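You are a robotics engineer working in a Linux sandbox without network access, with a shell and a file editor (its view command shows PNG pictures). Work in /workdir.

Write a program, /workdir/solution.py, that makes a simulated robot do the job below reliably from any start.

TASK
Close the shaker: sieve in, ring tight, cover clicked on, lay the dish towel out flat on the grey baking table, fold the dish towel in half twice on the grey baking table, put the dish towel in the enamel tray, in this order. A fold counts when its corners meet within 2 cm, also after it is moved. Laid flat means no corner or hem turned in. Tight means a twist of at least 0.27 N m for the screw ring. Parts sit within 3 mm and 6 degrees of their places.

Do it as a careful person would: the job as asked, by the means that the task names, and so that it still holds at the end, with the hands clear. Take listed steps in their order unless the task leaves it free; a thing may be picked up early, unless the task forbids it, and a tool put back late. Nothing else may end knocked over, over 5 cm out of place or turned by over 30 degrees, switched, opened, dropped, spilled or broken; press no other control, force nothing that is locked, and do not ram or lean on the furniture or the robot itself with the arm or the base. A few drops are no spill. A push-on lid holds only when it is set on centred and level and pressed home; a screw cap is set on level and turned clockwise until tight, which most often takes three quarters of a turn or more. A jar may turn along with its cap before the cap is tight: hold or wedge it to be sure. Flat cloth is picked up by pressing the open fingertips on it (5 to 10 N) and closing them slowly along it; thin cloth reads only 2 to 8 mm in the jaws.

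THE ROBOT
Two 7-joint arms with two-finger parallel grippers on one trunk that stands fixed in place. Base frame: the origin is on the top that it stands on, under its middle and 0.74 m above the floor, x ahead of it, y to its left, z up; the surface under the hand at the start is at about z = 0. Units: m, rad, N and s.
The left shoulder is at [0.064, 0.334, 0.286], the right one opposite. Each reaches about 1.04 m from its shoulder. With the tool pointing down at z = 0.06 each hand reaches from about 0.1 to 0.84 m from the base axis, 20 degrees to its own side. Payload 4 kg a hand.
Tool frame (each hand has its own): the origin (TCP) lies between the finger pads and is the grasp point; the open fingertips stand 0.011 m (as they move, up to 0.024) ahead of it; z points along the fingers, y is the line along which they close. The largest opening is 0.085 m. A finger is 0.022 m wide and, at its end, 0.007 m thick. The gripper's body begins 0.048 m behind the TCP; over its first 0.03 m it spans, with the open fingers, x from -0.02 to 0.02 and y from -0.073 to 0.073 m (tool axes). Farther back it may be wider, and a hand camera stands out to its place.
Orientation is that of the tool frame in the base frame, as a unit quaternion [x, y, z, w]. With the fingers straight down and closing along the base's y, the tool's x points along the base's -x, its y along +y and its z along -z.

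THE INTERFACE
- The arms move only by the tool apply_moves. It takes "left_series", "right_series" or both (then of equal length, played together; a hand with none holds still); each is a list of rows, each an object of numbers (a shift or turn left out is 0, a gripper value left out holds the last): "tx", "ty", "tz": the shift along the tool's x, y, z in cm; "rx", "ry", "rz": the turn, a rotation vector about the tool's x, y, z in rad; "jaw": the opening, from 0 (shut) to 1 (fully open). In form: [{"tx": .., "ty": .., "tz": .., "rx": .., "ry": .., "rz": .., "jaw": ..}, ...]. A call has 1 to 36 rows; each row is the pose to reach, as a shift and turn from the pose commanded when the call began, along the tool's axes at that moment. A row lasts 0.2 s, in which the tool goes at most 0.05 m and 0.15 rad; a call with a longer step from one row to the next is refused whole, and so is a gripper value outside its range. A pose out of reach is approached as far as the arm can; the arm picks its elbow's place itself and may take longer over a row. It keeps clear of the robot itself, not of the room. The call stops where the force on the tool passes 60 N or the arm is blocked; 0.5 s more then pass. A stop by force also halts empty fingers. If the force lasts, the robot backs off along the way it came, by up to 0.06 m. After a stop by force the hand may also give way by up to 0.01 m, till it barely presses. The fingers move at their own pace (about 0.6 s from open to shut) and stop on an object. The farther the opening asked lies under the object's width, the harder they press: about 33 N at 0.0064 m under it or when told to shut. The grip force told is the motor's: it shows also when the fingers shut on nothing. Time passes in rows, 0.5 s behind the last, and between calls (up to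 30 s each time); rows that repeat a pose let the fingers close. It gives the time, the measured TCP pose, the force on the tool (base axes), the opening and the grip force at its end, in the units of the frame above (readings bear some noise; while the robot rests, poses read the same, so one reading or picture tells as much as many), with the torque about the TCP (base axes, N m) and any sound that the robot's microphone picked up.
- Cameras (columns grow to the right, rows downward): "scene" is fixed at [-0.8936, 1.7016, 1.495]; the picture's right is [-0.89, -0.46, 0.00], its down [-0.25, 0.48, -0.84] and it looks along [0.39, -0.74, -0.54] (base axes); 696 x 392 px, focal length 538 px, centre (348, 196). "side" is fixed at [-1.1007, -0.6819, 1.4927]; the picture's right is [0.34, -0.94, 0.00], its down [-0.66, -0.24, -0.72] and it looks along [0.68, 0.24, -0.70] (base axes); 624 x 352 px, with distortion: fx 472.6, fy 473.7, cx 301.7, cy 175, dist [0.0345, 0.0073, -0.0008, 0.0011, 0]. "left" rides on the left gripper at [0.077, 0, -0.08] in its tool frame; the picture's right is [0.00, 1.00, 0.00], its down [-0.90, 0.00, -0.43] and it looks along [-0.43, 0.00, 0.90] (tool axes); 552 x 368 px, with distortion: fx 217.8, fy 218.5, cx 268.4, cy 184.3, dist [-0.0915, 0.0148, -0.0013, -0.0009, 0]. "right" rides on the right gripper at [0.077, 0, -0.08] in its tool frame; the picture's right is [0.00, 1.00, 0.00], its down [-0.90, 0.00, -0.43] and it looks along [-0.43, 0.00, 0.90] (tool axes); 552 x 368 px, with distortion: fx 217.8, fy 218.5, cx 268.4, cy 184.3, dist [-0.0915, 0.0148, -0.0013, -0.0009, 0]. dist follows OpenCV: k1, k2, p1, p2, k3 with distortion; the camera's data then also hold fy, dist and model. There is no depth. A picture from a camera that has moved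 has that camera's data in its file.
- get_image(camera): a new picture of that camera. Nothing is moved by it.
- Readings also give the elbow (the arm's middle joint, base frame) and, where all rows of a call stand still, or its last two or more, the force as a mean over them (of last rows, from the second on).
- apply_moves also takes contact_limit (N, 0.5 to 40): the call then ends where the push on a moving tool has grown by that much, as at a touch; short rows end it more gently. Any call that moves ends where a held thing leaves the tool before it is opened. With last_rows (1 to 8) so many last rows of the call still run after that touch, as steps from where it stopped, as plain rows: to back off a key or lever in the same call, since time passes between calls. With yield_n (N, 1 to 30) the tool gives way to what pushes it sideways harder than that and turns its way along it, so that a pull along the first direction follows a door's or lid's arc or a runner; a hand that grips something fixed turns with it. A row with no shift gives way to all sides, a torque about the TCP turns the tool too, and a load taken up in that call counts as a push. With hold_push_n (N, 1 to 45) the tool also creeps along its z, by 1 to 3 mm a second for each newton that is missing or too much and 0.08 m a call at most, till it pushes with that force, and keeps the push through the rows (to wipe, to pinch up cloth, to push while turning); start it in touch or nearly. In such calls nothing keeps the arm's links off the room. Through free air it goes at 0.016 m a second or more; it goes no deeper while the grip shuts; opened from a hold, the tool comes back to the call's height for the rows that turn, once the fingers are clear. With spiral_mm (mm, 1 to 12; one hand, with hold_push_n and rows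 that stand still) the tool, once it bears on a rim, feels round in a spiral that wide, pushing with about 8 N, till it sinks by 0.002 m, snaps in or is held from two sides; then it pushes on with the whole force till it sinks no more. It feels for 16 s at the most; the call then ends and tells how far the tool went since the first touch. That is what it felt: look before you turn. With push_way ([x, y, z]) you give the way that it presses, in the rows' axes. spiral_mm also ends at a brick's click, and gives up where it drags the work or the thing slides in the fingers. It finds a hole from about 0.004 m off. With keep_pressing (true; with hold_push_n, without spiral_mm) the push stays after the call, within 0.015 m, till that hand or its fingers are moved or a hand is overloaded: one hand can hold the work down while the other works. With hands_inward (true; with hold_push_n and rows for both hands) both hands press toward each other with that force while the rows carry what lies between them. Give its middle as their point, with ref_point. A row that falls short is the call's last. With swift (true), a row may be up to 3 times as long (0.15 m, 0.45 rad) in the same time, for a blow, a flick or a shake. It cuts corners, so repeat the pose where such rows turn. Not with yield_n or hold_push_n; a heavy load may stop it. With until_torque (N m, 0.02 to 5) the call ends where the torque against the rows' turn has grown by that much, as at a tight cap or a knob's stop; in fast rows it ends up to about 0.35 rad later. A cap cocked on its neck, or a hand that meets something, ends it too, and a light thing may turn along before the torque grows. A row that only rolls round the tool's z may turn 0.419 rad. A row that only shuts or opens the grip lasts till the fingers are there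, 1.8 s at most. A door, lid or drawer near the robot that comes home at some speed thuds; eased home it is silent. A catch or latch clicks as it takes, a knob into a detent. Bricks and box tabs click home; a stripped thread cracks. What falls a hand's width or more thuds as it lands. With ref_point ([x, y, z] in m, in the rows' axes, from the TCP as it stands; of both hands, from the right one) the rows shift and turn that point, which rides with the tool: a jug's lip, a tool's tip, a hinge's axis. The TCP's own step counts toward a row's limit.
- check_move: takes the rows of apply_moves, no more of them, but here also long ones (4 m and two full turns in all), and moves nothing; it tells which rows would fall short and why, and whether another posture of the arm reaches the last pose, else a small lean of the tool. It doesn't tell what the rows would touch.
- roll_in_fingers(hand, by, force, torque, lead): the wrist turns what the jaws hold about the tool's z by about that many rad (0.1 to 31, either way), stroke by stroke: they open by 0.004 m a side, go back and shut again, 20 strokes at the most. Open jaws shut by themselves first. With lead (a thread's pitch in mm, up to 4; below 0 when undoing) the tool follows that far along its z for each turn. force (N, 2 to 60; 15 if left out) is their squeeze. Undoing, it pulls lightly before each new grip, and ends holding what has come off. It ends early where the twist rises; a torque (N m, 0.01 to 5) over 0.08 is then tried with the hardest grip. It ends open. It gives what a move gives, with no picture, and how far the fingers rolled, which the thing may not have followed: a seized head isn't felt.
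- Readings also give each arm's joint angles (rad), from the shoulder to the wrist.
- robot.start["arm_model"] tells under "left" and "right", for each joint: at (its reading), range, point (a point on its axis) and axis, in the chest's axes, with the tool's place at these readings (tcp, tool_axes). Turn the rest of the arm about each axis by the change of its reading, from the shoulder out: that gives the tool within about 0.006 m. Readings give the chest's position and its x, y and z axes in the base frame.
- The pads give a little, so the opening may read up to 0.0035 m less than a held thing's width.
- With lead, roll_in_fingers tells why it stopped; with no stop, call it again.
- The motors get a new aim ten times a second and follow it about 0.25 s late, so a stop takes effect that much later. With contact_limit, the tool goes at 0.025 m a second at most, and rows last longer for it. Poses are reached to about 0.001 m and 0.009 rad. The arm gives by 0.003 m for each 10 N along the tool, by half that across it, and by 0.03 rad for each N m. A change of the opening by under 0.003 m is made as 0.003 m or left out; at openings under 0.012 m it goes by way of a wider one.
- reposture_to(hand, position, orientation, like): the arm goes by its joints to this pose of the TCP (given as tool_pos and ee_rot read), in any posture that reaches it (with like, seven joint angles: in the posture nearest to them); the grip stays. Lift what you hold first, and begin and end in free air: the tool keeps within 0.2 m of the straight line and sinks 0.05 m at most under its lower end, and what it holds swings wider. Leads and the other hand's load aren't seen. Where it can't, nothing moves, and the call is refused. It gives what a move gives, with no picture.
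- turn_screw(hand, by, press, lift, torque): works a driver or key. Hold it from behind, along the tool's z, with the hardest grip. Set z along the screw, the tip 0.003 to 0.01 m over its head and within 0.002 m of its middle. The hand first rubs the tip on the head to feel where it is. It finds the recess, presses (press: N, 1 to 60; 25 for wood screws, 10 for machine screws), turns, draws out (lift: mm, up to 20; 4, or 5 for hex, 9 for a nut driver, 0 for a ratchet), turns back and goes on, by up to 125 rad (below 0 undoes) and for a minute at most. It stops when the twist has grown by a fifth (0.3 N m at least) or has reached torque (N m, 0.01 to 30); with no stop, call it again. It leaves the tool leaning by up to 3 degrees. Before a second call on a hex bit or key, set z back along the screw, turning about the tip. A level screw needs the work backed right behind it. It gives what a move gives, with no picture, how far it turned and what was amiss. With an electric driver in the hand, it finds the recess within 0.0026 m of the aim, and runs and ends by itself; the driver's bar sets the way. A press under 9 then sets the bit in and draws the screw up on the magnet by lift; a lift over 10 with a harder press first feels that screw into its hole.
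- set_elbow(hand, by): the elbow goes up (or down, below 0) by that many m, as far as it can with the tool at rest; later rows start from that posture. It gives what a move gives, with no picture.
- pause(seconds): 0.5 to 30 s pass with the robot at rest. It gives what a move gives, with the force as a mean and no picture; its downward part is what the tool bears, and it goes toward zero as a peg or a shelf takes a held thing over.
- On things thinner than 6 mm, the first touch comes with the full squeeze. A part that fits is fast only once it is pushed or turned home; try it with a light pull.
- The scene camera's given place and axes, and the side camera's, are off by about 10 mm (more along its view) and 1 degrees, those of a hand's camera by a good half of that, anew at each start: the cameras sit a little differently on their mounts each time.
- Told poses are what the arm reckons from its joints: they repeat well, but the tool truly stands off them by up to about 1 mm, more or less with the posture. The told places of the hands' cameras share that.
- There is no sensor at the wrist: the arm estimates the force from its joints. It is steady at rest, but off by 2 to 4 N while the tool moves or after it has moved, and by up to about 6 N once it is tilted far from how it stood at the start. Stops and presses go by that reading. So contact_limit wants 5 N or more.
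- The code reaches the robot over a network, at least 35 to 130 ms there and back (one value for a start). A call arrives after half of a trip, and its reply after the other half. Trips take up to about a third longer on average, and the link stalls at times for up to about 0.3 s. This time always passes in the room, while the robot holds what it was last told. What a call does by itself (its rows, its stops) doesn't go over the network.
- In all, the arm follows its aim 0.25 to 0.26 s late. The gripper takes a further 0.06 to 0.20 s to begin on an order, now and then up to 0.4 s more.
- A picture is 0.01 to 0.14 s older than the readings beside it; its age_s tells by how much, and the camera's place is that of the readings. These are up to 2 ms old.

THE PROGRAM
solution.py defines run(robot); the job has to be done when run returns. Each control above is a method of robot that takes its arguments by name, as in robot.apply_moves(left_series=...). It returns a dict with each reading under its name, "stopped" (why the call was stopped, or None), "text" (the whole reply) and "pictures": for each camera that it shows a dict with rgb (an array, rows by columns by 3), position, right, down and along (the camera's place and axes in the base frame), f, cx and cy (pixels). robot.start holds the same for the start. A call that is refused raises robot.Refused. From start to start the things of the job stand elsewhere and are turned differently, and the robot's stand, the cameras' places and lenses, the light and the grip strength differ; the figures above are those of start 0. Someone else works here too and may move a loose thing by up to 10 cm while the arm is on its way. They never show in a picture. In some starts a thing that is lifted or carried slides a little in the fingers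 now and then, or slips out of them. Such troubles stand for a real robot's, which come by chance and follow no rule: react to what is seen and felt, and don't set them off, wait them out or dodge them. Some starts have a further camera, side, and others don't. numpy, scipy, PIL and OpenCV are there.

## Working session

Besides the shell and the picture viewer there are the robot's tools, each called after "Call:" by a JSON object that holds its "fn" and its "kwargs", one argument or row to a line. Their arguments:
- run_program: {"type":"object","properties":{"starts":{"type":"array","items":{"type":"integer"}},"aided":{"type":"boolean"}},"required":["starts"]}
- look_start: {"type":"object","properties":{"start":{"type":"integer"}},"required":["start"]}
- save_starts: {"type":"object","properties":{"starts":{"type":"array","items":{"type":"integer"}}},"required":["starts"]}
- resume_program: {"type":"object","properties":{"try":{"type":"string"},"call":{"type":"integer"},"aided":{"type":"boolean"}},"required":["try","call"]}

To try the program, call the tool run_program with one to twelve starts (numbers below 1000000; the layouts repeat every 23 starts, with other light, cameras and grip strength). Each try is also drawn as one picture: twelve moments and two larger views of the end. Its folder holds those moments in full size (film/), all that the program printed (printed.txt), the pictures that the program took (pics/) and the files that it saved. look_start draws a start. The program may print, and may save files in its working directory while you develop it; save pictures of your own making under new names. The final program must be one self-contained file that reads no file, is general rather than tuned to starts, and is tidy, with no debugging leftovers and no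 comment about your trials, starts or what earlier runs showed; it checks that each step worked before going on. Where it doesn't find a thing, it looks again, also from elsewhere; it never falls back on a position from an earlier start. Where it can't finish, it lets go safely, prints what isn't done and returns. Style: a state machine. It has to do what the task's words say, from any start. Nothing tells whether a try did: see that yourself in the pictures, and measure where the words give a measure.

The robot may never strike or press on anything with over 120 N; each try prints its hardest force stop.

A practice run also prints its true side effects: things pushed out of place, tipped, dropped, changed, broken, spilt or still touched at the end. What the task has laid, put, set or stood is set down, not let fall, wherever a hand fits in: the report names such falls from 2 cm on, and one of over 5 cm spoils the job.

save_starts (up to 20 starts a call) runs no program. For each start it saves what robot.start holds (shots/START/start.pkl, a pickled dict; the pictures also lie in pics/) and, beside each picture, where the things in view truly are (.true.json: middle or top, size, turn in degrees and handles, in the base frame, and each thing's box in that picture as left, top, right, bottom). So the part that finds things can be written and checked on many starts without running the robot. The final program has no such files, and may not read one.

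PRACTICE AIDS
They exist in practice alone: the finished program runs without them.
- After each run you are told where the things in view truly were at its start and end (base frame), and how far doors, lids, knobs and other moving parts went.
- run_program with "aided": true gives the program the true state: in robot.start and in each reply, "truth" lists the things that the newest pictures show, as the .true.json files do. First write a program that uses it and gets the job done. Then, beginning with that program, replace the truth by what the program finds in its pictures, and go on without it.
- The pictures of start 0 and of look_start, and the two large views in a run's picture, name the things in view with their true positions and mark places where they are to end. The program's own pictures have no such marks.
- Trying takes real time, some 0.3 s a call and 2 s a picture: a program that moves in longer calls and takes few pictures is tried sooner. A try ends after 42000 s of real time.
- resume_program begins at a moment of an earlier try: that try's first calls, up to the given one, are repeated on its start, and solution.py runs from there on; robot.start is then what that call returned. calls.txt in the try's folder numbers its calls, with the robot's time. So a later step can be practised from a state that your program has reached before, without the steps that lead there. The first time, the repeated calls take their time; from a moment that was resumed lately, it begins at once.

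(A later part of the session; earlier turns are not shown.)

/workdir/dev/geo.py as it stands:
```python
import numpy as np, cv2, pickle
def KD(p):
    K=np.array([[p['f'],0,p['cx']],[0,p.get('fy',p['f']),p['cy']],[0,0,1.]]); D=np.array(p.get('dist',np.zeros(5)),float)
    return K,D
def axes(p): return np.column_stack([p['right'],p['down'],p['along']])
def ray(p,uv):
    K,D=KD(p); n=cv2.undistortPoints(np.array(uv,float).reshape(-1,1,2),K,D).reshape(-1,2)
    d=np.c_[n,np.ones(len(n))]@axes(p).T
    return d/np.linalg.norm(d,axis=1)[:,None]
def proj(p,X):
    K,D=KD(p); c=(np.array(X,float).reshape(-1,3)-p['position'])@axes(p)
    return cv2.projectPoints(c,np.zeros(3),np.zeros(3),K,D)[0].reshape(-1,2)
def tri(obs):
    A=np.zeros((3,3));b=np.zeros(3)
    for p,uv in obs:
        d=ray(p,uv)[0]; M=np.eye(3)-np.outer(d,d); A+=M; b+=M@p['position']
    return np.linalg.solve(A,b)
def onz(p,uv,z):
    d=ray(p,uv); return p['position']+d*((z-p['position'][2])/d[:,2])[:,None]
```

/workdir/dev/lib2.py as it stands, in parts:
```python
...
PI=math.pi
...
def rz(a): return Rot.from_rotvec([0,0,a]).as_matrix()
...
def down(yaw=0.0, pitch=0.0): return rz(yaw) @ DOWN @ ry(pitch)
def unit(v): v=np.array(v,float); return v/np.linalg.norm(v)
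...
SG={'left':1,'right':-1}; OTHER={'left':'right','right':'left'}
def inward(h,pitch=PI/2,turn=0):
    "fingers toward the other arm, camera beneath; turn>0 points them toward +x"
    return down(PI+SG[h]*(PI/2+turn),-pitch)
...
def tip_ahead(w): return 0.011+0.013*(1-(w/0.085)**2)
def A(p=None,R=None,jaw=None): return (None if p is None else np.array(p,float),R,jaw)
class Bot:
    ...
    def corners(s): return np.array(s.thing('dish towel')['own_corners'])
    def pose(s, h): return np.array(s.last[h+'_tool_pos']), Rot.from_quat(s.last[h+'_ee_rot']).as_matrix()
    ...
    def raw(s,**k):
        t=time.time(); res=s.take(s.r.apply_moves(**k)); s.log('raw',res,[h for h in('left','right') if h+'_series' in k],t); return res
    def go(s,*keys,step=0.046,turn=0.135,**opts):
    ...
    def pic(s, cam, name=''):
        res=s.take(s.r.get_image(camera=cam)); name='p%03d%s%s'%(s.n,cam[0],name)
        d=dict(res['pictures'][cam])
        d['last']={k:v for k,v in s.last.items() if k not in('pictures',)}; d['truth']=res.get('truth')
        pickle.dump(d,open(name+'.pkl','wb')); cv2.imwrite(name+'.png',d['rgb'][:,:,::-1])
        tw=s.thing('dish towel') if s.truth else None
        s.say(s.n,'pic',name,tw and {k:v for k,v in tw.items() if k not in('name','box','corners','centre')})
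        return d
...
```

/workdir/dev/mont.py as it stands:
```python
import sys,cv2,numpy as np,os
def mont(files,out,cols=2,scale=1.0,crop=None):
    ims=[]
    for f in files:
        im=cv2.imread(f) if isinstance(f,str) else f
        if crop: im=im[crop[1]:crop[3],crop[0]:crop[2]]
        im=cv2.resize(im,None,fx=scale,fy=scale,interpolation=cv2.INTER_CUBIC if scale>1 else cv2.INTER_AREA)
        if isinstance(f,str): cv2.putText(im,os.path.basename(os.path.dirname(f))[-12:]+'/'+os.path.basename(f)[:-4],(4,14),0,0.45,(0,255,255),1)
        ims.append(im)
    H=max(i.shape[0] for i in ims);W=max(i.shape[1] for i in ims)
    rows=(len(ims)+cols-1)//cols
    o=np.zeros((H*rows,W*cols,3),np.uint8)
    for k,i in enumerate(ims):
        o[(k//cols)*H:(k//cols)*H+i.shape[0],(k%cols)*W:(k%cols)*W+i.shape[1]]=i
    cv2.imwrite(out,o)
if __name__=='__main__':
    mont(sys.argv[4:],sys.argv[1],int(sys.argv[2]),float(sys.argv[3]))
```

View /workdir/v/m.png

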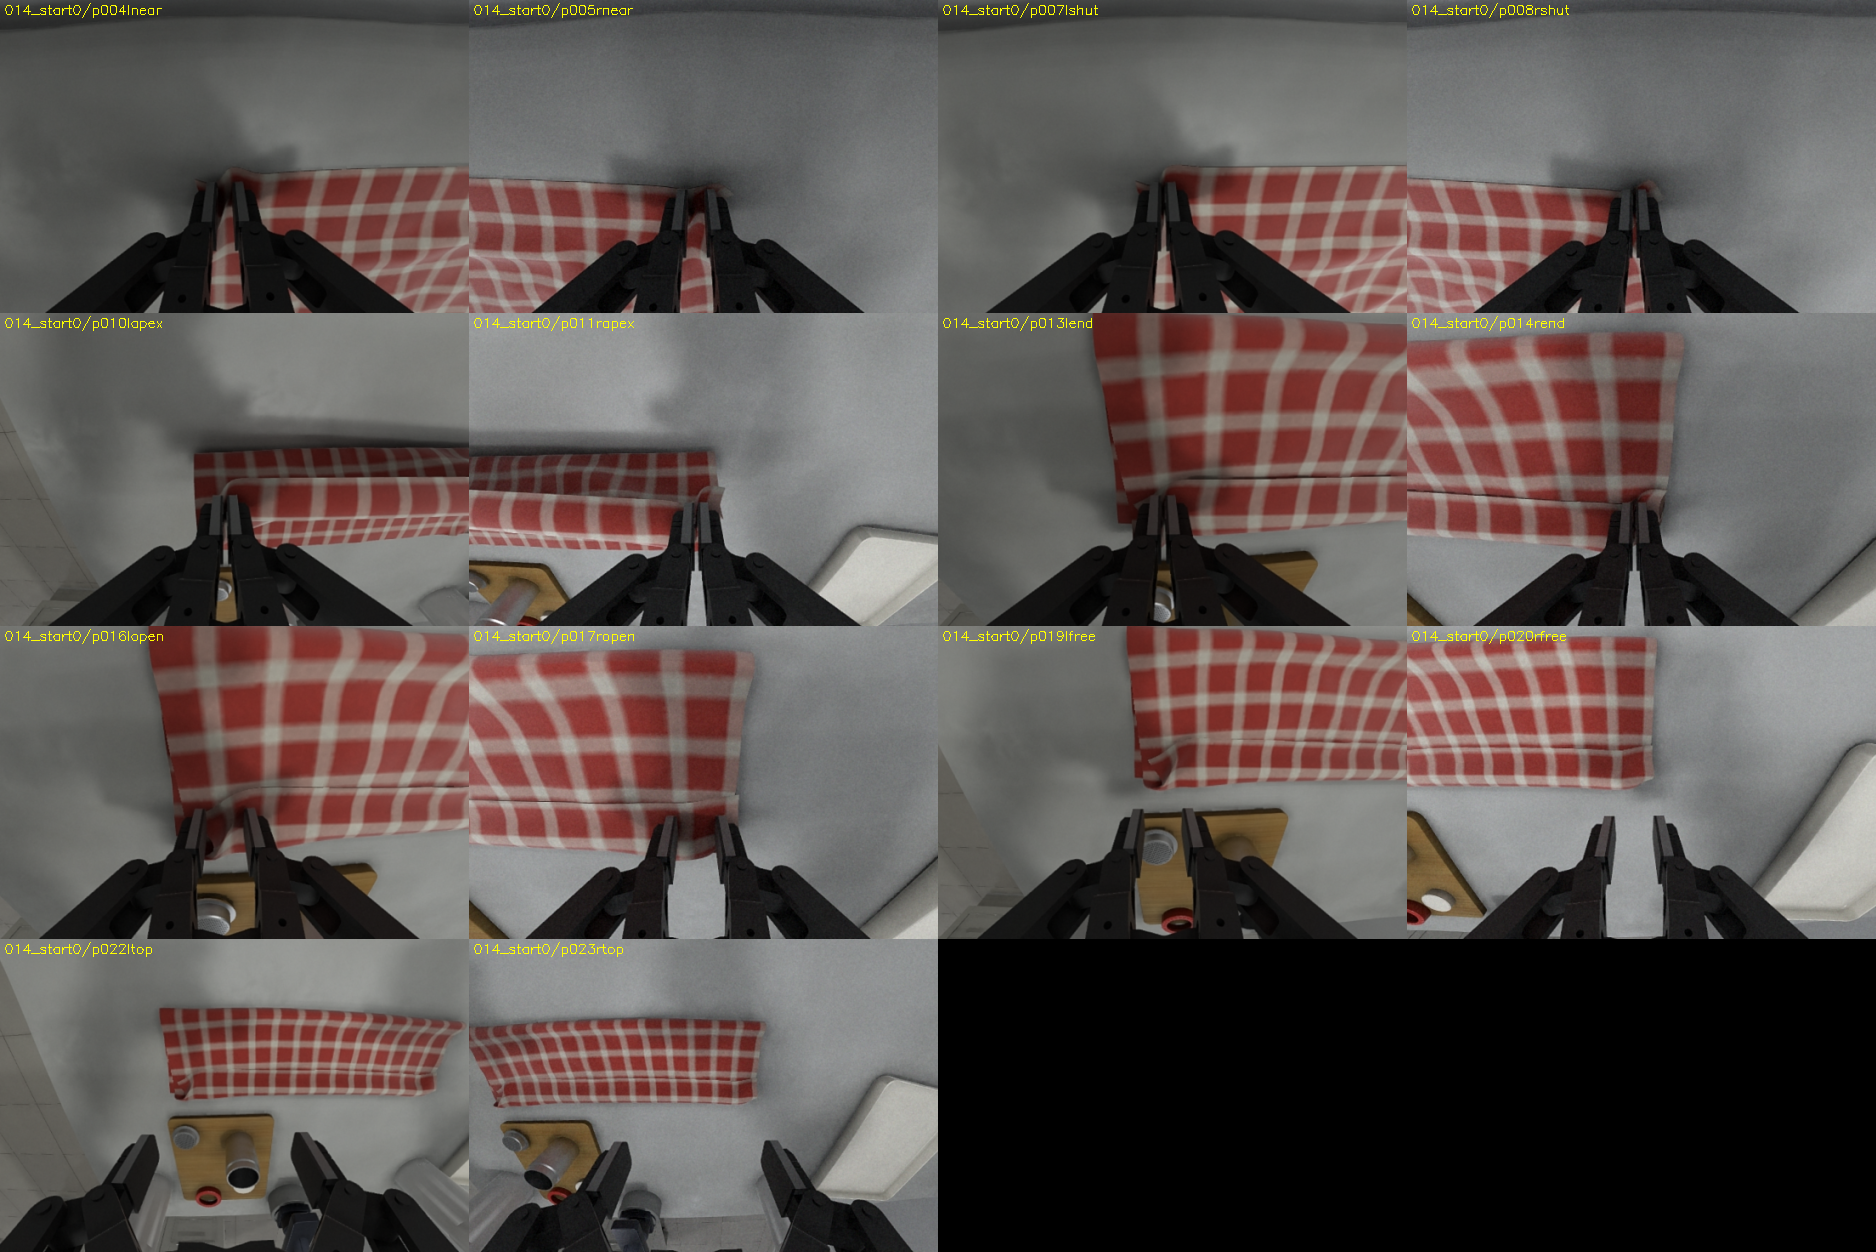

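```bash
cd /workdir; cat dev/lib2.py > solution.py; cat >> solution.py <<'E'
def run(robot):
    b=Bot(robot); b.pic('scene'); c=b.corners(); c[:,2]=0
    e=unit(c[1]-c[0]); d=np.array([-e[1],e[0],0]); Z=np.array([0,0,1.]); w=0.04
    yaw=math.atan2(e[1],e[0]); X=np.array([1,0,0.])
    G={'left':(c[1]+c[2])/2-e*0.022,'right':(c[0]+c[3])/2+e*0.026}
    R={'left':down(yaw+PI,-0.2),'right':down(yaw,-0.2)}
    def snap(n):
        for h in G: b.pic(h,n)
    b.go({h:A(G[h]+Z*0.08,R[h],w/0.085) for h in G},{h:A(G[h]+Z*(tip_ahead(w)+0.005)) for h in G})
    b.raw(**{h+'_series':[{}]*2+[{'jaw':0.35},{'jaw':0.25},{'jaw':0.15},{'jaw':0}] for h in G},hold_push_n=7); snap('shut')
    at=lambda x,z:{h:A([x,G[h][1]-SG[h]*0.002,z],jaw=0) for h in G}
    b.go(at(0.465,0.21),at(0.57,0.22)); snap('apex')
    b.go(at(0.55,0.175),at(0.47,0.10),at(0.40,0.05),at(0.37,0.036)); snap('end')
    b.go({h:A(jaw=0.3) for h in G},{h:A() for h in G})
    b.go(at(0.36,0.08)|{h:A([0.36,G[h][1],0.08]) for h in G},{h:A([0.45,SG[h]*0.24,0.2],inward(h,0),1) for h in G}); snap('top')
    c=b.corners(); c[:,2]=0
    e=unit(c[1]+c[2]-c[0]-c[3]); d=np.array([-e[1],e[0],0]); g=c.mean(0)+d*0.082
    R=down(math.atan2(e[1],e[0])+PI/2,0.0); G={'right':g}
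    b.go({'left':A([0.42,0.40,0.2]),'right':A(g+Z*0.12,R,w/0.085)},{'right':A(g+Z*(tip_ahead(w)+0.008))})
    b.raw(right_series=[{}]*2+[{'jaw':0.35},{'jaw':0.25},{'jaw':0.15},{'jaw':0}],hold_push_n=8); snap('shut')
    b.go({'right':A(g+Z*0.30,jaw=0),'left':A([0.50,0.30,0.2],inward('left',1.2))}); snap('apex'); b.pic('left','apex'); b.pic('side','apex')
    b.go({'right':A(g-e*0.02+Z*0.255)},{'right':A(g-e*0.12+Z*0.13)},{'right':A(g-e*0.23+Z*0.05)},{'right':A(g-e*0.26+Z*0.04)}); snap('end')
    b.go({'right':A(jaw=0.3)},{'right':A()}); b.go({'right':A(g-e*0.27+Z*0.09)},{'right':A(g-e*0.13-X*0.05+Z*0.2,jaw=1)}); snap('top')
E
```

```text
(no output)
```

Call:
{"fn": "resume_program", "kwargs": {
  "try": "runs/009_start0",
  "call": 69,
  "aided": true
}}

```text
start 0: the program ran to its end; ended at 139 s after 27 calls; force stops 0; side effects: none; picture: runs/015_start0/film.png
truly, at the start (base frame, m): sieve top middle [0.218, 0.227, 0.022], turned -108.0 degrees; screw ring middle [0.04, 0.197, 0.02], turned 28.0 degrees; dust cover middle [0.08, 0.115, 0.019], turned -90.0 degrees; dish towel middle [0.241, -0.214, 0.027], its own corners [[0.339, -0.291, 0.001], [0.203, -0.223, 0.001], [0.115, -0.237, 0.003], [0.339, -0.244, 0.043]], 16% lying open; grey baking table top [0.33, -0.23, 0.0], turned 90.0 degrees; towel tray top [0.156, -0.574, 0.004], turned -103.0 degrees; enamel tray middle [0.156, -0.574, 0.014], turned -103.0 degrees
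truly, at the end (base frame, m): sieve top middle [0.218, 0.227, 0.022], turned -108.0 degrees; screw ring middle [0.04, 0.197, 0.02], turned 28.0 degrees; dust cover middle [0.08, 0.115, 0.019], turned -90.0 degrees; dish towel middle [0.42, -0.146, 0.016], its own corners [[0.467, -0.086, 0.001], [0.394, -0.041, 0.014], [0.35, 0.002, 0.001], [0.42, -0.111, 0.001]], 21% lying open; grey baking table top [0.33, -0.23, 0.0], turned 90.0 degrees; towel tray top [0.156, -0.574, 0.004], turned -103.0 degrees; shaker can middle [0.195, 0.125, 0.055], turned -90.0 degrees; small drying board middle [0.135, 0.16, 0.006], turned -90.0 degrees
```

```bash
cd /workdir; cat runs/015_start0/log.txt; rm v/m.png; python3 dev/mont.py v/m.png 4 0.85 runs/015_start0/p0??[lr]*.png runs/015_start0/p0??sa*.png
```

```text
1 pic p001s {'top_z': 0.013, 'own_corners': [[0.627, -0.261, 0.001], [0.637, 0.233, 0.001], [0.301, 0.244, 0.001], [0.291, -0.233, 0.013]], 'lies_open': 1.0}
2 go t=102.0(8) l [0.468, 0.217, 0.026] F[0.5, 0.3, 0.6] w0.0403 g0 r [0.46, -0.221, 0.026] F[0.0, -0.9, 0.7] w0.0403 g0
3 raw t=109.3(78) l [0.469, 0.216, 0.027] F[0.5, -0.7, 7.5] w0.0032 g14 r [0.46, -0.22, 0.027] F[-1.3, -0.1, 8.2] w0.0024 g12
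4 pic p004lshut {'top_z': 0.022, 'own_corners': [[0.609, -0.265, 0.001], [0.622, 0.232, 0.001], [0.323, 0.249, 0.001], [0.312, -0.239, 0.012]], 'lies_open': 0.91}
5 pic p005rshut {'top_z': 0.022, 'own_corners': [[0.609, -0.265, 0.001], [0.622, 0.232, 0.001], [0.323, 0.249, 0.001], [0.312, -0.239, 0.012]], 'lies_open': 0.91}
6 go t=112.2(24) l [0.569, 0.215, 0.216] F[-0.5, 0.1, -0.9] w0.0029 g13 r [0.57, -0.219, 0.215] F[-0.1, 0.4, -0.5] w0.0024 g11
7 pic p007lapex {'top_z': 0.211, 'own_corners': [[0.573, -0.256, 0.037], [0.582, 0.238, 0.04], [0.578, 0.245, 0.041], [0.556, -0.241, 0.042]], 'lies_open': 0.12}
8 pic p008rapex {'top_z': 0.211, 'own_corners': [[0.576, -0.256, 0.038], [0.588, 0.238, 0.04], [0.583, 0.245, 0.042], [0.559, -0.241, 0.042]], 'lies_open': 0.13}
9 go t=114.4(28) l [0.37, 0.214, 0.035] F[0.8, 0.8, 2.6] w0.0029 g13 r [0.37, -0.22, 0.036] F[-0.1, 0.5, 1.3] w0.0024 g12
10 pic p010lend {'top_z': 0.03, 'own_corners': [[0.523, -0.256, 0.002], [0.519, 0.24, 0.001], [0.51, 0.246, 0.001], [0.501, -0.235, 0.001]], 'lies_open': 0.49}
11 pic p011rend {'top_z': 0.03, 'own_corners': [[0.523, -0.256, 0.002], [0.519, 0.24, 0.001], [0.51, 0.246, 0.001], [0.501, -0.235, 0.001]], 'lies_open': 0.49}
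12 go t=116.0(14) l [0.37, 0.214, 0.035] F[0.6, 0.6, 1.8] w0.0256 g0 r [0.37, -0.22, 0.036] F[-0.3, 0.4, 1.0] w0.0256 g0
13 go t=117.8(9) l [0.45, 0.241, 0.2] F[0.4, 0.4, 0.7] w0.0851 g0 r [0.45, -0.24, 0.2] F[-0.9, 0.2, 0.4] w0.0851 g0
14 pic p014ltop {'top_z': 0.02, 'own_corners': [[0.523, -0.256, 0.001], [0.52, 0.239, 0.001], [0.511, 0.246, 0.001], [0.501, -0.235, 0.001]], 'lies_open': 0.5}
15 pic p015rtop {'top_z': 0.02, 'own_corners': [[0.523, -0.256, 0.001], [0.52, 0.239, 0.001], [0.511, 0.246, 0.001], [0.501, -0.235, 0.001]], 'lies_open': 0.5}
16 go t=121.6(14) l [0.421, 0.4, 0.201] F[0.1, -0.6, -0.1] w0.0851 g0 r [0.431, -0.002, 0.028] F[-0.4, -0.5, 0.2] w0.0403 g0
17 raw t=128.9(73) r [0.433, -0.001, 0.026] F[-0.2, -1.4, 7.9] w0.0035 g8
18 pic p018rshut {'top_z': 0.026, 'own_corners': [[0.516, -0.241, 0.004], [0.511, 0.227, 0.001], [0.502, 0.239, 0.001], [0.496, -0.222, 0.001]], 'lies_open': 0.46}
19 go t=131.8(27) l [0.5, 0.3, 0.199] F[0.6, 1.4, -2.5] w0.0851 g0 r [0.431, -0.001, 0.296] F[-2.1, 0.4, -0.1] w0.0024 g4
20 pic p020rapex {'top_z': 0.284, 'own_corners': [[0.434, -0.021, 0.026], [0.403, 0.006, 0.039], [0.375, 0.038, 0.001], [0.421, -0.054, 0.001]], 'lies_open': 0.13}
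21 pic p021lapex {'top_z': 0.284, 'own_corners': [[0.435, -0.021, 0.027], [0.403, 0.007, 0.039], [0.371, 0.037, 0.001], [0.421, -0.054, 0.001]], 'lies_open': 0.13}
22 pic p022sapex {'top_z': 0.284, 'own_corners': [[0.434, -0.018, 0.026], [0.403, 0.008, 0.038], [0.369, 0.037, 0.001], [0.421, -0.054, 0.001]], 'lies_open': 0.13}
23 go t=135.1(33) r [0.43, -0.262, 0.041] F[0.0, 0.5, 0.4] w0.0024 g4
24 pic p024rend {'top_z': 0.056, 'own_corners': [[0.467, -0.087, 0.001], [0.394, -0.042, 0.015], [0.35, 0.002, 0.001], [0.42, -0.111, 0.001]], 'lies_open': 0.21}
25 go t=137.1(18) r [0.43, -0.262, 0.041] F[0.5, 0.2, 0.2] w0.0256 g0
26 go t=139.3(7) r [0.381, -0.13, 0.2] F[-1.1, -0.5, 0.5] w0.0848 g0
27 pic p027rtop {'top_z': 0.056, 'own_corners': [[0.467, -0.086, 0.001], [0.394, -0.041, 0.014], [0.35, 0.002, 0.001], [0.42, -0.111, 0.001]], 'lies_open': 0.21}
```

View /workdir/v/m.png

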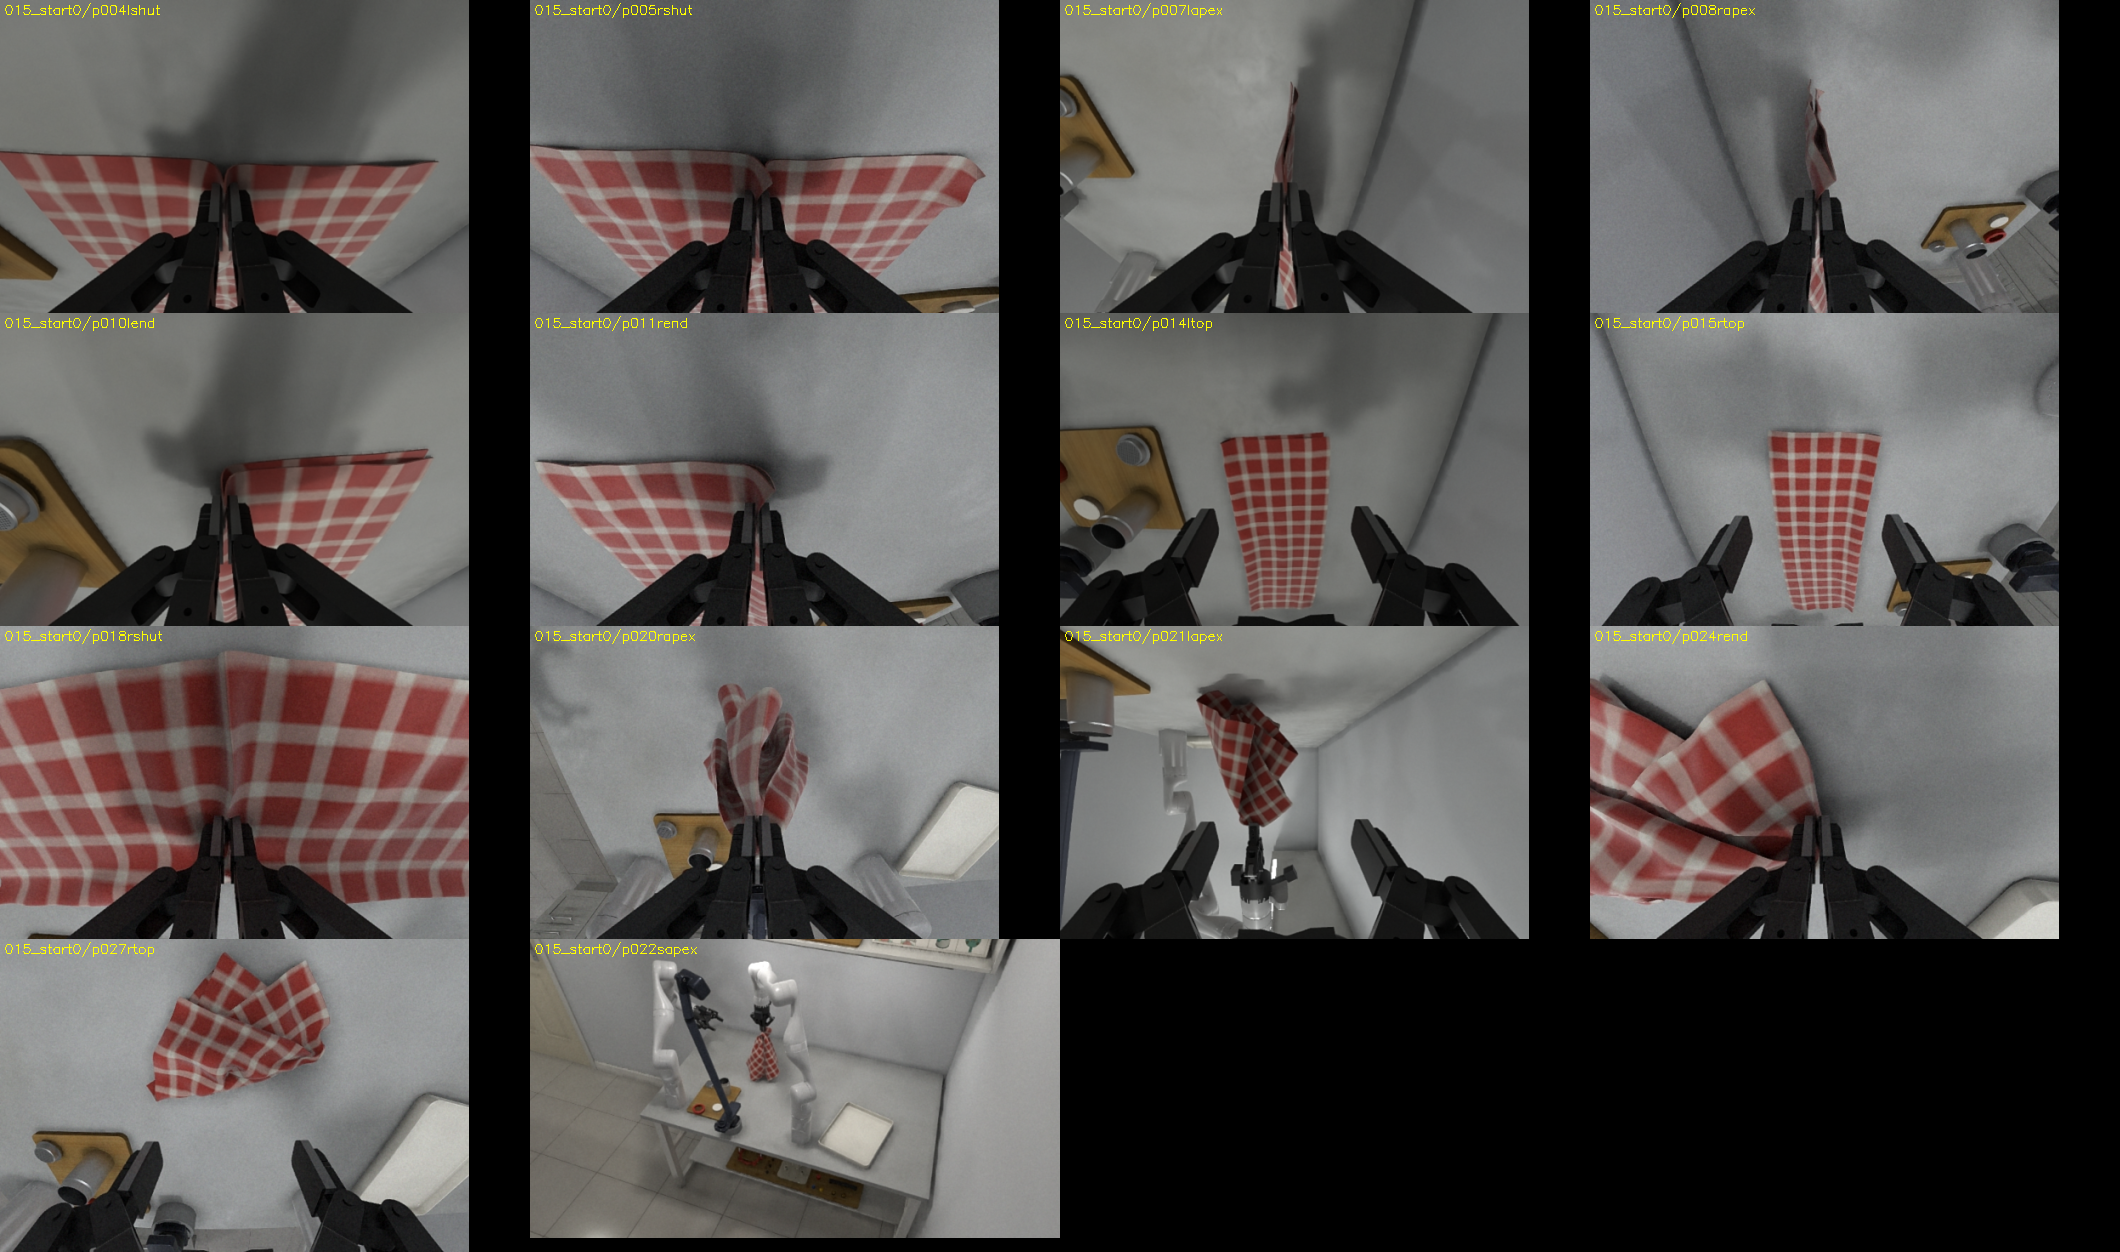

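```bash
cd /workdir; sed -n '83,86p' runs/015_start0/calls.txt; cat dev/lib2.py > solution.py; cat >> solution.py <<'E'
def run(robot):
    b=Bot(robot); b.pic('scene'); c=b.corners(); c[:,2]=0; Z=np.array([0,0,1.])
    e=unit(c[1]+c[2]-c[0]-c[3]); u=np.array([e[1],-e[0],0]); hem=c.mean(0); w=0.075
    G={'left':hem-u*0.022,'right':hem-u*0.145}; yaw=math.atan2(u[1],u[0])+PI
    PT={'left':-0.15,'right':0.5}; R={h:down(yaw,PT[h]) for h in G}
    def snap(n):
        for h in G: b.pic(h,n)
    b.go({'left':A([0.5,0.15,0.15],R['left']),'right':A([0.38,-0.15,0.15],R['right'])},{h:A(G[h]+Z*0.07,R[h],w/0.085) for h in G},{h:A(G[h]+Z*0.022) for h in G})
    b.raw(**{h+'_series':[{}]*3+[{'jaw':j} for j in (0.75,0.65,0.55,0.45,0.35,0.25,0.15,0)] for h in G},hold_push_n=9); snap('shut')
    mid=(G['left']+G['right'])/2
    def at(p,a): return {h:A(np.array(p)+rz(a)@(G[h]-mid)*0.98,down(yaw+a,PT[h]),0) for h in G}
    b.go(at(mid+Z*0.15,0)); snap('half')
    b.go(at(mid+Z*0.30,0),at([0.56,0,0.30],PI/2)); snap('apex'); b.pic('side','apex')
    b.go(at([0.57,0,0.27],PI/2),at([0.555,0,0.235],PI/2),at([0.45,0,0.12],PI/2),at([0.36,0,0.05],PI/2),at([0.335,0,0.038],PI/2)); snap('end')
    b.go({h:A(jaw=0.35) for h in G},{h:A() for h in G})
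    b.go({h:A(b.pose(h)[0]+[-0.02,0,0.05]) for h in G},{'left':A([0.45,0.25,0.2],jaw=1),'right':A([0.45,-0.03,0.2],jaw=1)}); snap('top')
E
```

```text
83 117.8 s get_image
84 117.9 s get_image
85 121.6 s apply_moves
86 128.9 s apply_moves
```

Call:
{"fn": "resume_program", "kwargs": {
  "try": "runs/015_start0",
  "call": 84,
  "aided": true
}}

```text
start 0: the program ran to its end; ended at 144 s after 19 calls; force stops 0; side effects: none; picture: runs/016_start0/film.png
truly, at the start (base frame, m): sieve top middle [0.218, 0.227, 0.022], turned -108.0 degrees; screw ring middle [0.04, 0.197, 0.02], turned 28.0 degrees; dust cover middle [0.08, 0.115, 0.019], turned -90.0 degrees; dish towel middle [0.241, -0.214, 0.027], its own corners [[0.339, -0.291, 0.001], [0.203, -0.223, 0.001], [0.115, -0.237, 0.003], [0.339, -0.244, 0.043]], 16% lying open; grey baking table top [0.33, -0.23, 0.0], turned 90.0 degrees; towel tray top [0.156, -0.574, 0.004], turned -103.0 degrees; enamel tray middle [0.156, -0.574, 0.014], turned -103.0 degrees
truly, at the end (base frame, m): sieve top middle [0.218, 0.227, 0.022], turned -108.0 degrees; screw ring middle [0.04, 0.197, 0.02], turned 28.0 degrees; dust cover middle [0.08, 0.115, 0.019], turned -90.0 degrees; dish towel middle [0.423, 0.015, 0.006], its own corners [[0.548, 0.101, 0.001], [0.514, 0.107, 0.001], [0.533, 0.098, 0.001], [0.541, 0.07, 0.001]], 26% lying open; grey baking table top [0.33, -0.23, 0.0], turned 90.0 degrees; towel tray top [0.156, -0.574, 0.004], turned -103.0 degrees; shaker can middle [0.195, 0.125, 0.055], turned -90.0 degrees; small drying board middle [0.135, 0.16, 0.006], turned -90.0 degrees
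```

```bash
cd /workdir; cat runs/016_start0/log.txt; rm v/m.png; python3 dev/mont.py v/m.png 4 0.85 runs/016_start0/p0??[lr]*.png
```

```text
1 pic p001s {'top_z': 0.02, 'own_corners': [[0.523, -0.256, 0.001], [0.52, 0.239, 0.001], [0.511, 0.246, 0.001], [0.501, -0.235, 0.001]], 'lies_open': 0.5}
2 go t=122.5(17) l [0.491, -0.001, 0.02] F[-0.7, 0.4, 0.3] w0.0752 g0 r [0.368, -0.001, 0.022] F[-0.3, 1.1, 1.1] w0.0752 g0
3 raw t=130.7(113) l [0.492, -0.003, 0.028] F[-0.3, -0.6, 10.0] w0.0048 g7 r [0.37, -0.002, 0.028] F[1.3, -1.3, 10.7] w0.0035 g33
4 pic p004lshut {'top_z': 0.036, 'own_corners': [[0.526, -0.219, 0.004], [0.525, 0.2, 0.001], [0.517, 0.208, 0.001], [0.506, -0.199, 0.001]], 'lies_open': 0.44}
5 pic p005rshut {'top_z': 0.036, 'own_corners': [[0.526, -0.219, 0.004], [0.525, 0.2, 0.001], [0.517, 0.208, 0.001], [0.506, -0.199, 0.001]], 'lies_open': 0.44}
6 go t=132.4(22) l [0.49, 0.0, 0.145] F[-0.2, -0.1, -0.4] w0.0045 g5 r [0.368, -0.001, 0.146] F[-0.5, 0.4, 1.3] w0.0032 g33
7 pic p007lhalf {'top_z': 0.153, 'own_corners': [[0.528, -0.147, 0.004], [0.53, 0.136, 0.001], [0.521, 0.145, 0.001], [0.507, -0.128, 0.001]], 'lies_open': 0.3}
8 pic p008rhalf {'top_z': 0.153, 'own_corners': [[0.528, -0.146, 0.004], [0.53, 0.136, 0.001], [0.521, 0.145, 0.001], [0.507, -0.128, 0.001]], 'lies_open': 0.3}
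9 go t=137.3(62) l [0.561, 0.059, 0.3] F[-0.4, 0.2, 0.6] w0.0045 g5 r [0.56, -0.06, 0.299] F[-1.8, 0.8, 0.2] w0.0032 g33
10 pic p010lapex {'top_z': 0.306, 'own_corners': [[0.559, 0.103, 0.064], [0.545, 0.097, 0.072], [0.546, 0.098, 0.06], [0.551, 0.064, 0.057]], 'lies_open': 0.06}
11 pic p011rapex {'top_z': 0.306, 'own_corners': [[0.558, 0.103, 0.064], [0.544, 0.096, 0.071], [0.545, 0.098, 0.06], [0.55, 0.064, 0.057]], 'lies_open': 0.06}
12 pic p012sapex {'top_z': 0.306, 'own_corners': [[0.559, 0.102, 0.064], [0.544, 0.096, 0.071], [0.545, 0.098, 0.06], [0.55, 0.064, 0.057]], 'lies_open': 0.06}
13 go t=140.2(43) l [0.336, 0.06, 0.038] F[0.3, 1.2, 0.4] w0.0045 g4 r [0.336, -0.062, 0.038] F[0.0, 1.1, 2.0] w0.0035 g32
14 pic p014lend {'top_z': 0.045, 'own_corners': [[0.548, 0.101, 0.001], [0.513, 0.107, 0.001], [0.533, 0.098, 0.001], [0.54, 0.07, 0.001]], 'lies_open': 0.24}
15 pic p015rend {'top_z': 0.045, 'own_corners': [[0.548, 0.102, 0.001], [0.513, 0.107, 0.001], [0.533, 0.098, 0.001], [0.54, 0.07, 0.001]], 'lies_open': 0.24}
16 go t=141.7(15) l [0.335, 0.06, 0.038] F[0.1, 1.2, 0.1] w0.0296 g0 r [0.335, -0.062, 0.038] F[-0.7, 0.9, -0.2] w0.0296 g0
17 go t=144.1(12) l [0.45, 0.25, 0.2] F[-0.4, -0.5, 0.3] w0.0848 g0 r [0.45, -0.03, 0.2] F[-1.1, 0.5, -1.2] w0.0851 g0
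18 pic p018ltop {'top_z': 0.023, 'own_corners': [[0.548, 0.101, 0.001], [0.514, 0.107, 0.001], [0.533, 0.098, 0.001], [0.541, 0.07, 0.001]], 'lies_open': 0.26}
19 pic p019rtop {'top_z': 0.023, 'own_corners': [[0.548, 0.101, 0.001], [0.514, 0.107, 0.001], [0.533, 0.098, 0.001], [0.541, 0.07, 0.001]], 'lies_open': 0.26}
```

View /workdir/v/m.png

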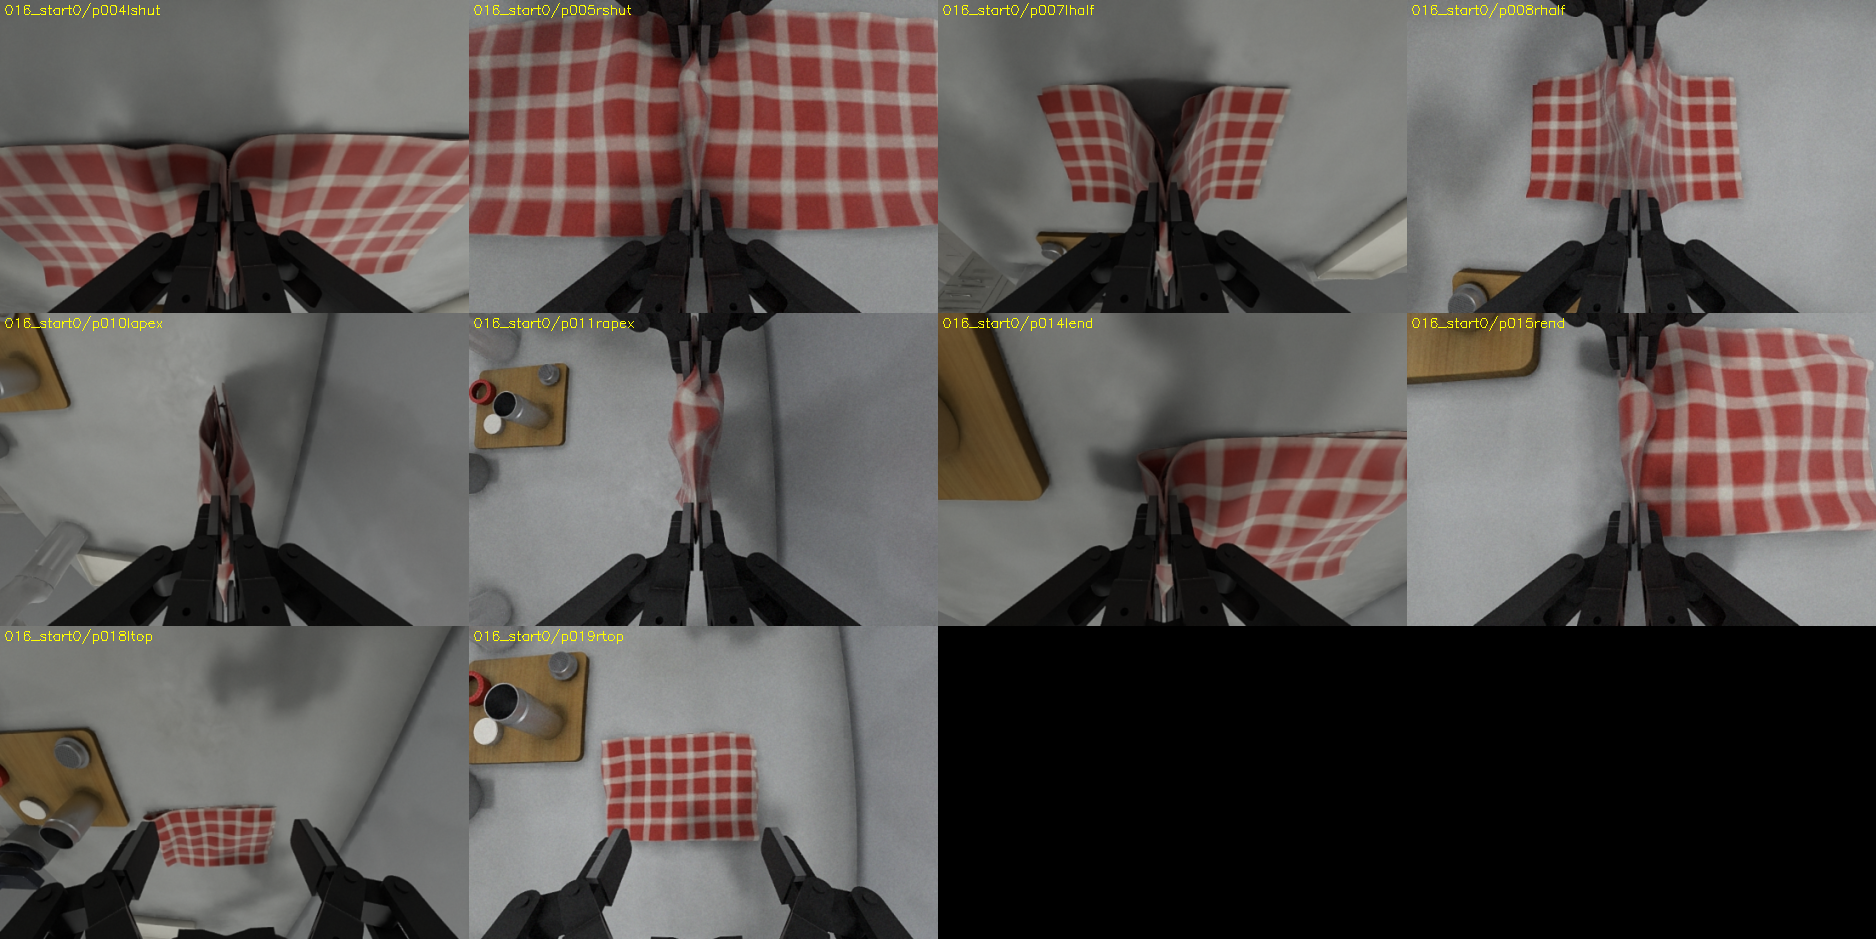

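```bash
cd /workdir; cat > dev/top.py <<'E'
import sys,pickle,numpy as np,cv2
sys.path.insert(0,'/workdir/dev')
from geo import *
def topview(p,x0,x1,y0,y1,z=0.002,res=0.001):
    xs=np.arange(x1,x0,-res); ys=np.arange(y1,y0,-res)
    X,Y=np.meshgrid(xs,ys,indexing='ij'); P=np.c_[X.ravel(),Y.ravel(),np.full(X.size,z)]
    c=(P-p['position'])@axes(p); n=c[:,:2]/np.maximum(c[:,2:],1e-3); K,D=KD(p); r2=(n**2).sum(1,keepdims=True)
    d=n*(1+D[0]*r2+D[1]*r2**2); uv=(d*[K[0,0],K[1,1]]+K[:2,2]); uv[r2[:,0]>4]=-1
    m=uv.reshape(*X.shape,2).astype(np.float32)
    return cv2.remap(p['rgb'],m[...,0],m[...,1],cv2.INTER_LINEAR)
if __name__=='__main__':
    x0,x1,y0,y1=map(float,sys.argv[1].split(',')); res=float(sys.argv[2]); out=[]
    for f in sys.argv[3:]:
        p=pickle.load(open(f,'rb')); im=topview(p,x0,x1,y0,y1,res=res)[:,:,::-1].copy()
        px=lambda x,y:(int(round((y1-y)/res)),int(round((x1-x)/res)))
        for x in np.arange(np.ceil(x0*20)/20,x1,0.05): cv2.putText(im,'%.2f'%x,(0,px(x,0)[1]+4),0,0.4,(0,255,255),1); cv2.line(im,(35,px(x,0)[1]),(50,px(x,0)[1]),(0,255,255))
        for y in np.arange(np.ceil(y0*20)/20,y1,0.05): cv2.putText(im,'%.2f'%y,(px(0,y)[0]-15,10),0,0.4,(0,255,255),1); cv2.line(im,(px(0,y)[0],14),(px(0,y)[0],26),(0,255,255))
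        for t in p.get('truth') or []:
            for i,c in enumerate(t.get('own_corners',[])): cv2.circle(im,px(*c[:2]),2,(0,255,0),-1); cv2.putText(im,str(i),px(*c[:2]),0,0.5,(255,0,0),1)
        out.append(im)
    cv2.imwrite('/workdir/v/m.png',np.hstack(out))
E
python3 dev/top.py 0.28,0.6,-0.12,0.15 0.0005 runs/016_start0/p019rtop.pkl runs/016_start0/p018ltop.pkl
```

```text
(no output)
```

View /workdir/v/m.png

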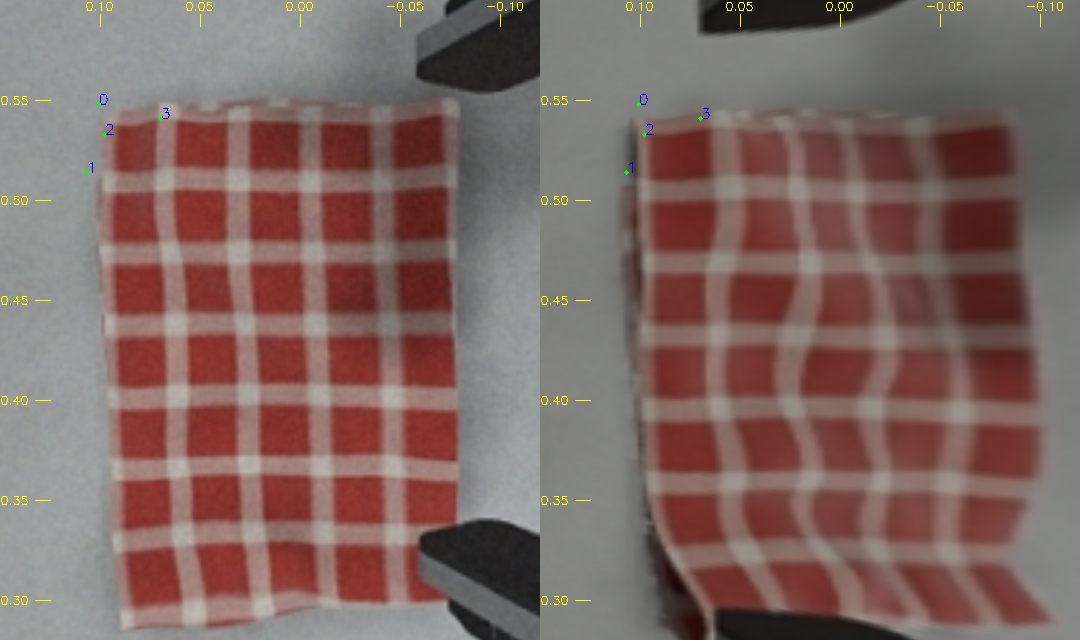

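```bash
cd /workdir; cat dev/lib2.py > solution.py; cat >> solution.py <<'E'
def run(robot):
    b=Bot(robot); b.pic('scene'); Z=np.array([0,0,1.])
    T=np.array([0.156,-0.574,0]); ty=math.radians(-13); rim=T+rz(ty)@[0.1535,0,0]
    b.go({'right':A([0.36,-0.42,0.25],down(PI/2+ty,0.0))}); b.pic('right','tray')
    b.go({'right':A(rim+Z*0.08,jaw=0.4)},{'right':A(rim+Z*0.034)}); b.pic('right','rim')
    b.go({'right':A(jaw=0)}); b.pic('right','grip')
    end=np.array([0.60,-0.24,0.036])
    b.go({'right':A([0.54,-0.58,0.036],down(PI/2))},{'right':A(end)}); b.pic('right','moved')
    b.go({'right':A(jaw=0.4)},{'right':A()},{'right':A(end+Z*0.08)})
    w=0.06; G={'left':np.array([0.305,0.083,0]),'right':np.array([0.305,-0.062,0])}
    R={h:inward(h,0.3) for h in G}
    def snap(n):
        for h in G: b.pic(h,n)
    b.go({'left':A([0.36,0.15,0.15],R['left']),'right':A([0.36,-0.15,0.15],R['right'])},{h:A(G[h]+Z*0.07,R[h],w/0.085) for h in G},{h:A(G[h]+Z*0.027) for h in G}); snap('down')
    b.raw(**{h+'_series':[{}]*3+[{'jaw':j} for j in (0.55,0.45,0.35,0.25,0.15,0)] for h in G},hold_push_n=9); snap('shut')
    mid=(G['left']+G['right'])/2
    def at(*p): return {h:A(np.array(p)+(G[h]-mid)*0.99,None,0) for h in G}
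    b.go(at(0.33,0.01,0.1),at(0.45,0.01,0.3)); snap('apex'); b.pic('side','apex')
    y=-0.24
    b.go(at(0.59,y,0.30)); b.go(at(0.59,y,0.26),at(0.46,y,0.12),at(0.39,y,0.06),at(0.345,y,0.04)); snap('end')
    b.go({h:A(jaw=0.35) for h in G},{h:A() for h in G}); snap('open')
    b.go({h:A(b.pose(h)[0]+[-0.012,0,0.05]) for h in G},{'left':A([0.45,0.1,0.2],jaw=1),'right':A([0.45,-0.32,0.2],inward('right',0),jaw=1)}); snap('top')
E
python3 - <<'E'
import re
s=open('/workdir/solution.py').read()
s=s.replace("b.go({'right':A([0.36,-0.42,0.25],down(PI/2+ty,0.0))})","b.go({'right':A([0.42,-0.25,0.25],down(PI,0.0))},{'right':A([0.36,-0.45,0.25],down(PI/2+ty,0.0))})")
open('/workdir/solution.py','w').write(s)
E
```

```text
(no output)
```

Call:
{"fn": "resume_program", "kwargs": {
  "try": "runs/016_start0",
  "call": 103,
  "aided": true
}}

```text
start 0: the program ran to its end; ended at 185 s after 30 calls; force stops 0; side effects: towel tray was pushed out of place; picture: runs/017_start0/film.png
truly, at the start (base frame, m): sieve top middle [0.218, 0.227, 0.022], turned -108.0 degrees; screw ring middle [0.04, 0.197, 0.02], turned 28.0 degrees; dust cover middle [0.08, 0.115, 0.019], turned -90.0 degrees; dish towel middle [0.241, -0.214, 0.027], its own corners [[0.339, -0.291, 0.001], [0.203, -0.223, 0.001], [0.115, -0.237, 0.003], [0.339, -0.244, 0.043]], 16% lying open; grey baking table top [0.33, -0.23, 0.0], turned 90.0 degrees; towel tray top [0.156, -0.574, 0.004], turned -103.0 degrees; enamel tray middle [0.156, -0.574, 0.014], turned -103.0 degrees
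truly, at the end (base frame, m): sieve top middle [0.218, 0.227, 0.022], turned -108.0 degrees; screw ring middle [0.04, 0.197, 0.02], turned 28.0 degrees; dust cover middle [0.08, 0.115, 0.019], turned -90.0 degrees; dish towel middle [0.447, -0.23, 0.009], its own corners [[0.556, -0.123, 0.005], [0.545, -0.148, 0.005], [0.573, -0.165, 0.007], [0.571, -0.151, 0.005]], 27% lying open; grey baking table top [0.33, -0.23, 0.0], turned 90.0 degrees; towel tray top [0.446, -0.24, 0.004], turned -90.0 degrees; enamel tray middle [0.446, -0.24, 0.014], turned -90.0 degrees; shaker can middle [0.195, 0.125, 0.055], turned -90.0 degrees; small drying board middle [0.135, 0.16, 0.006], turned -90.0 degrees
```

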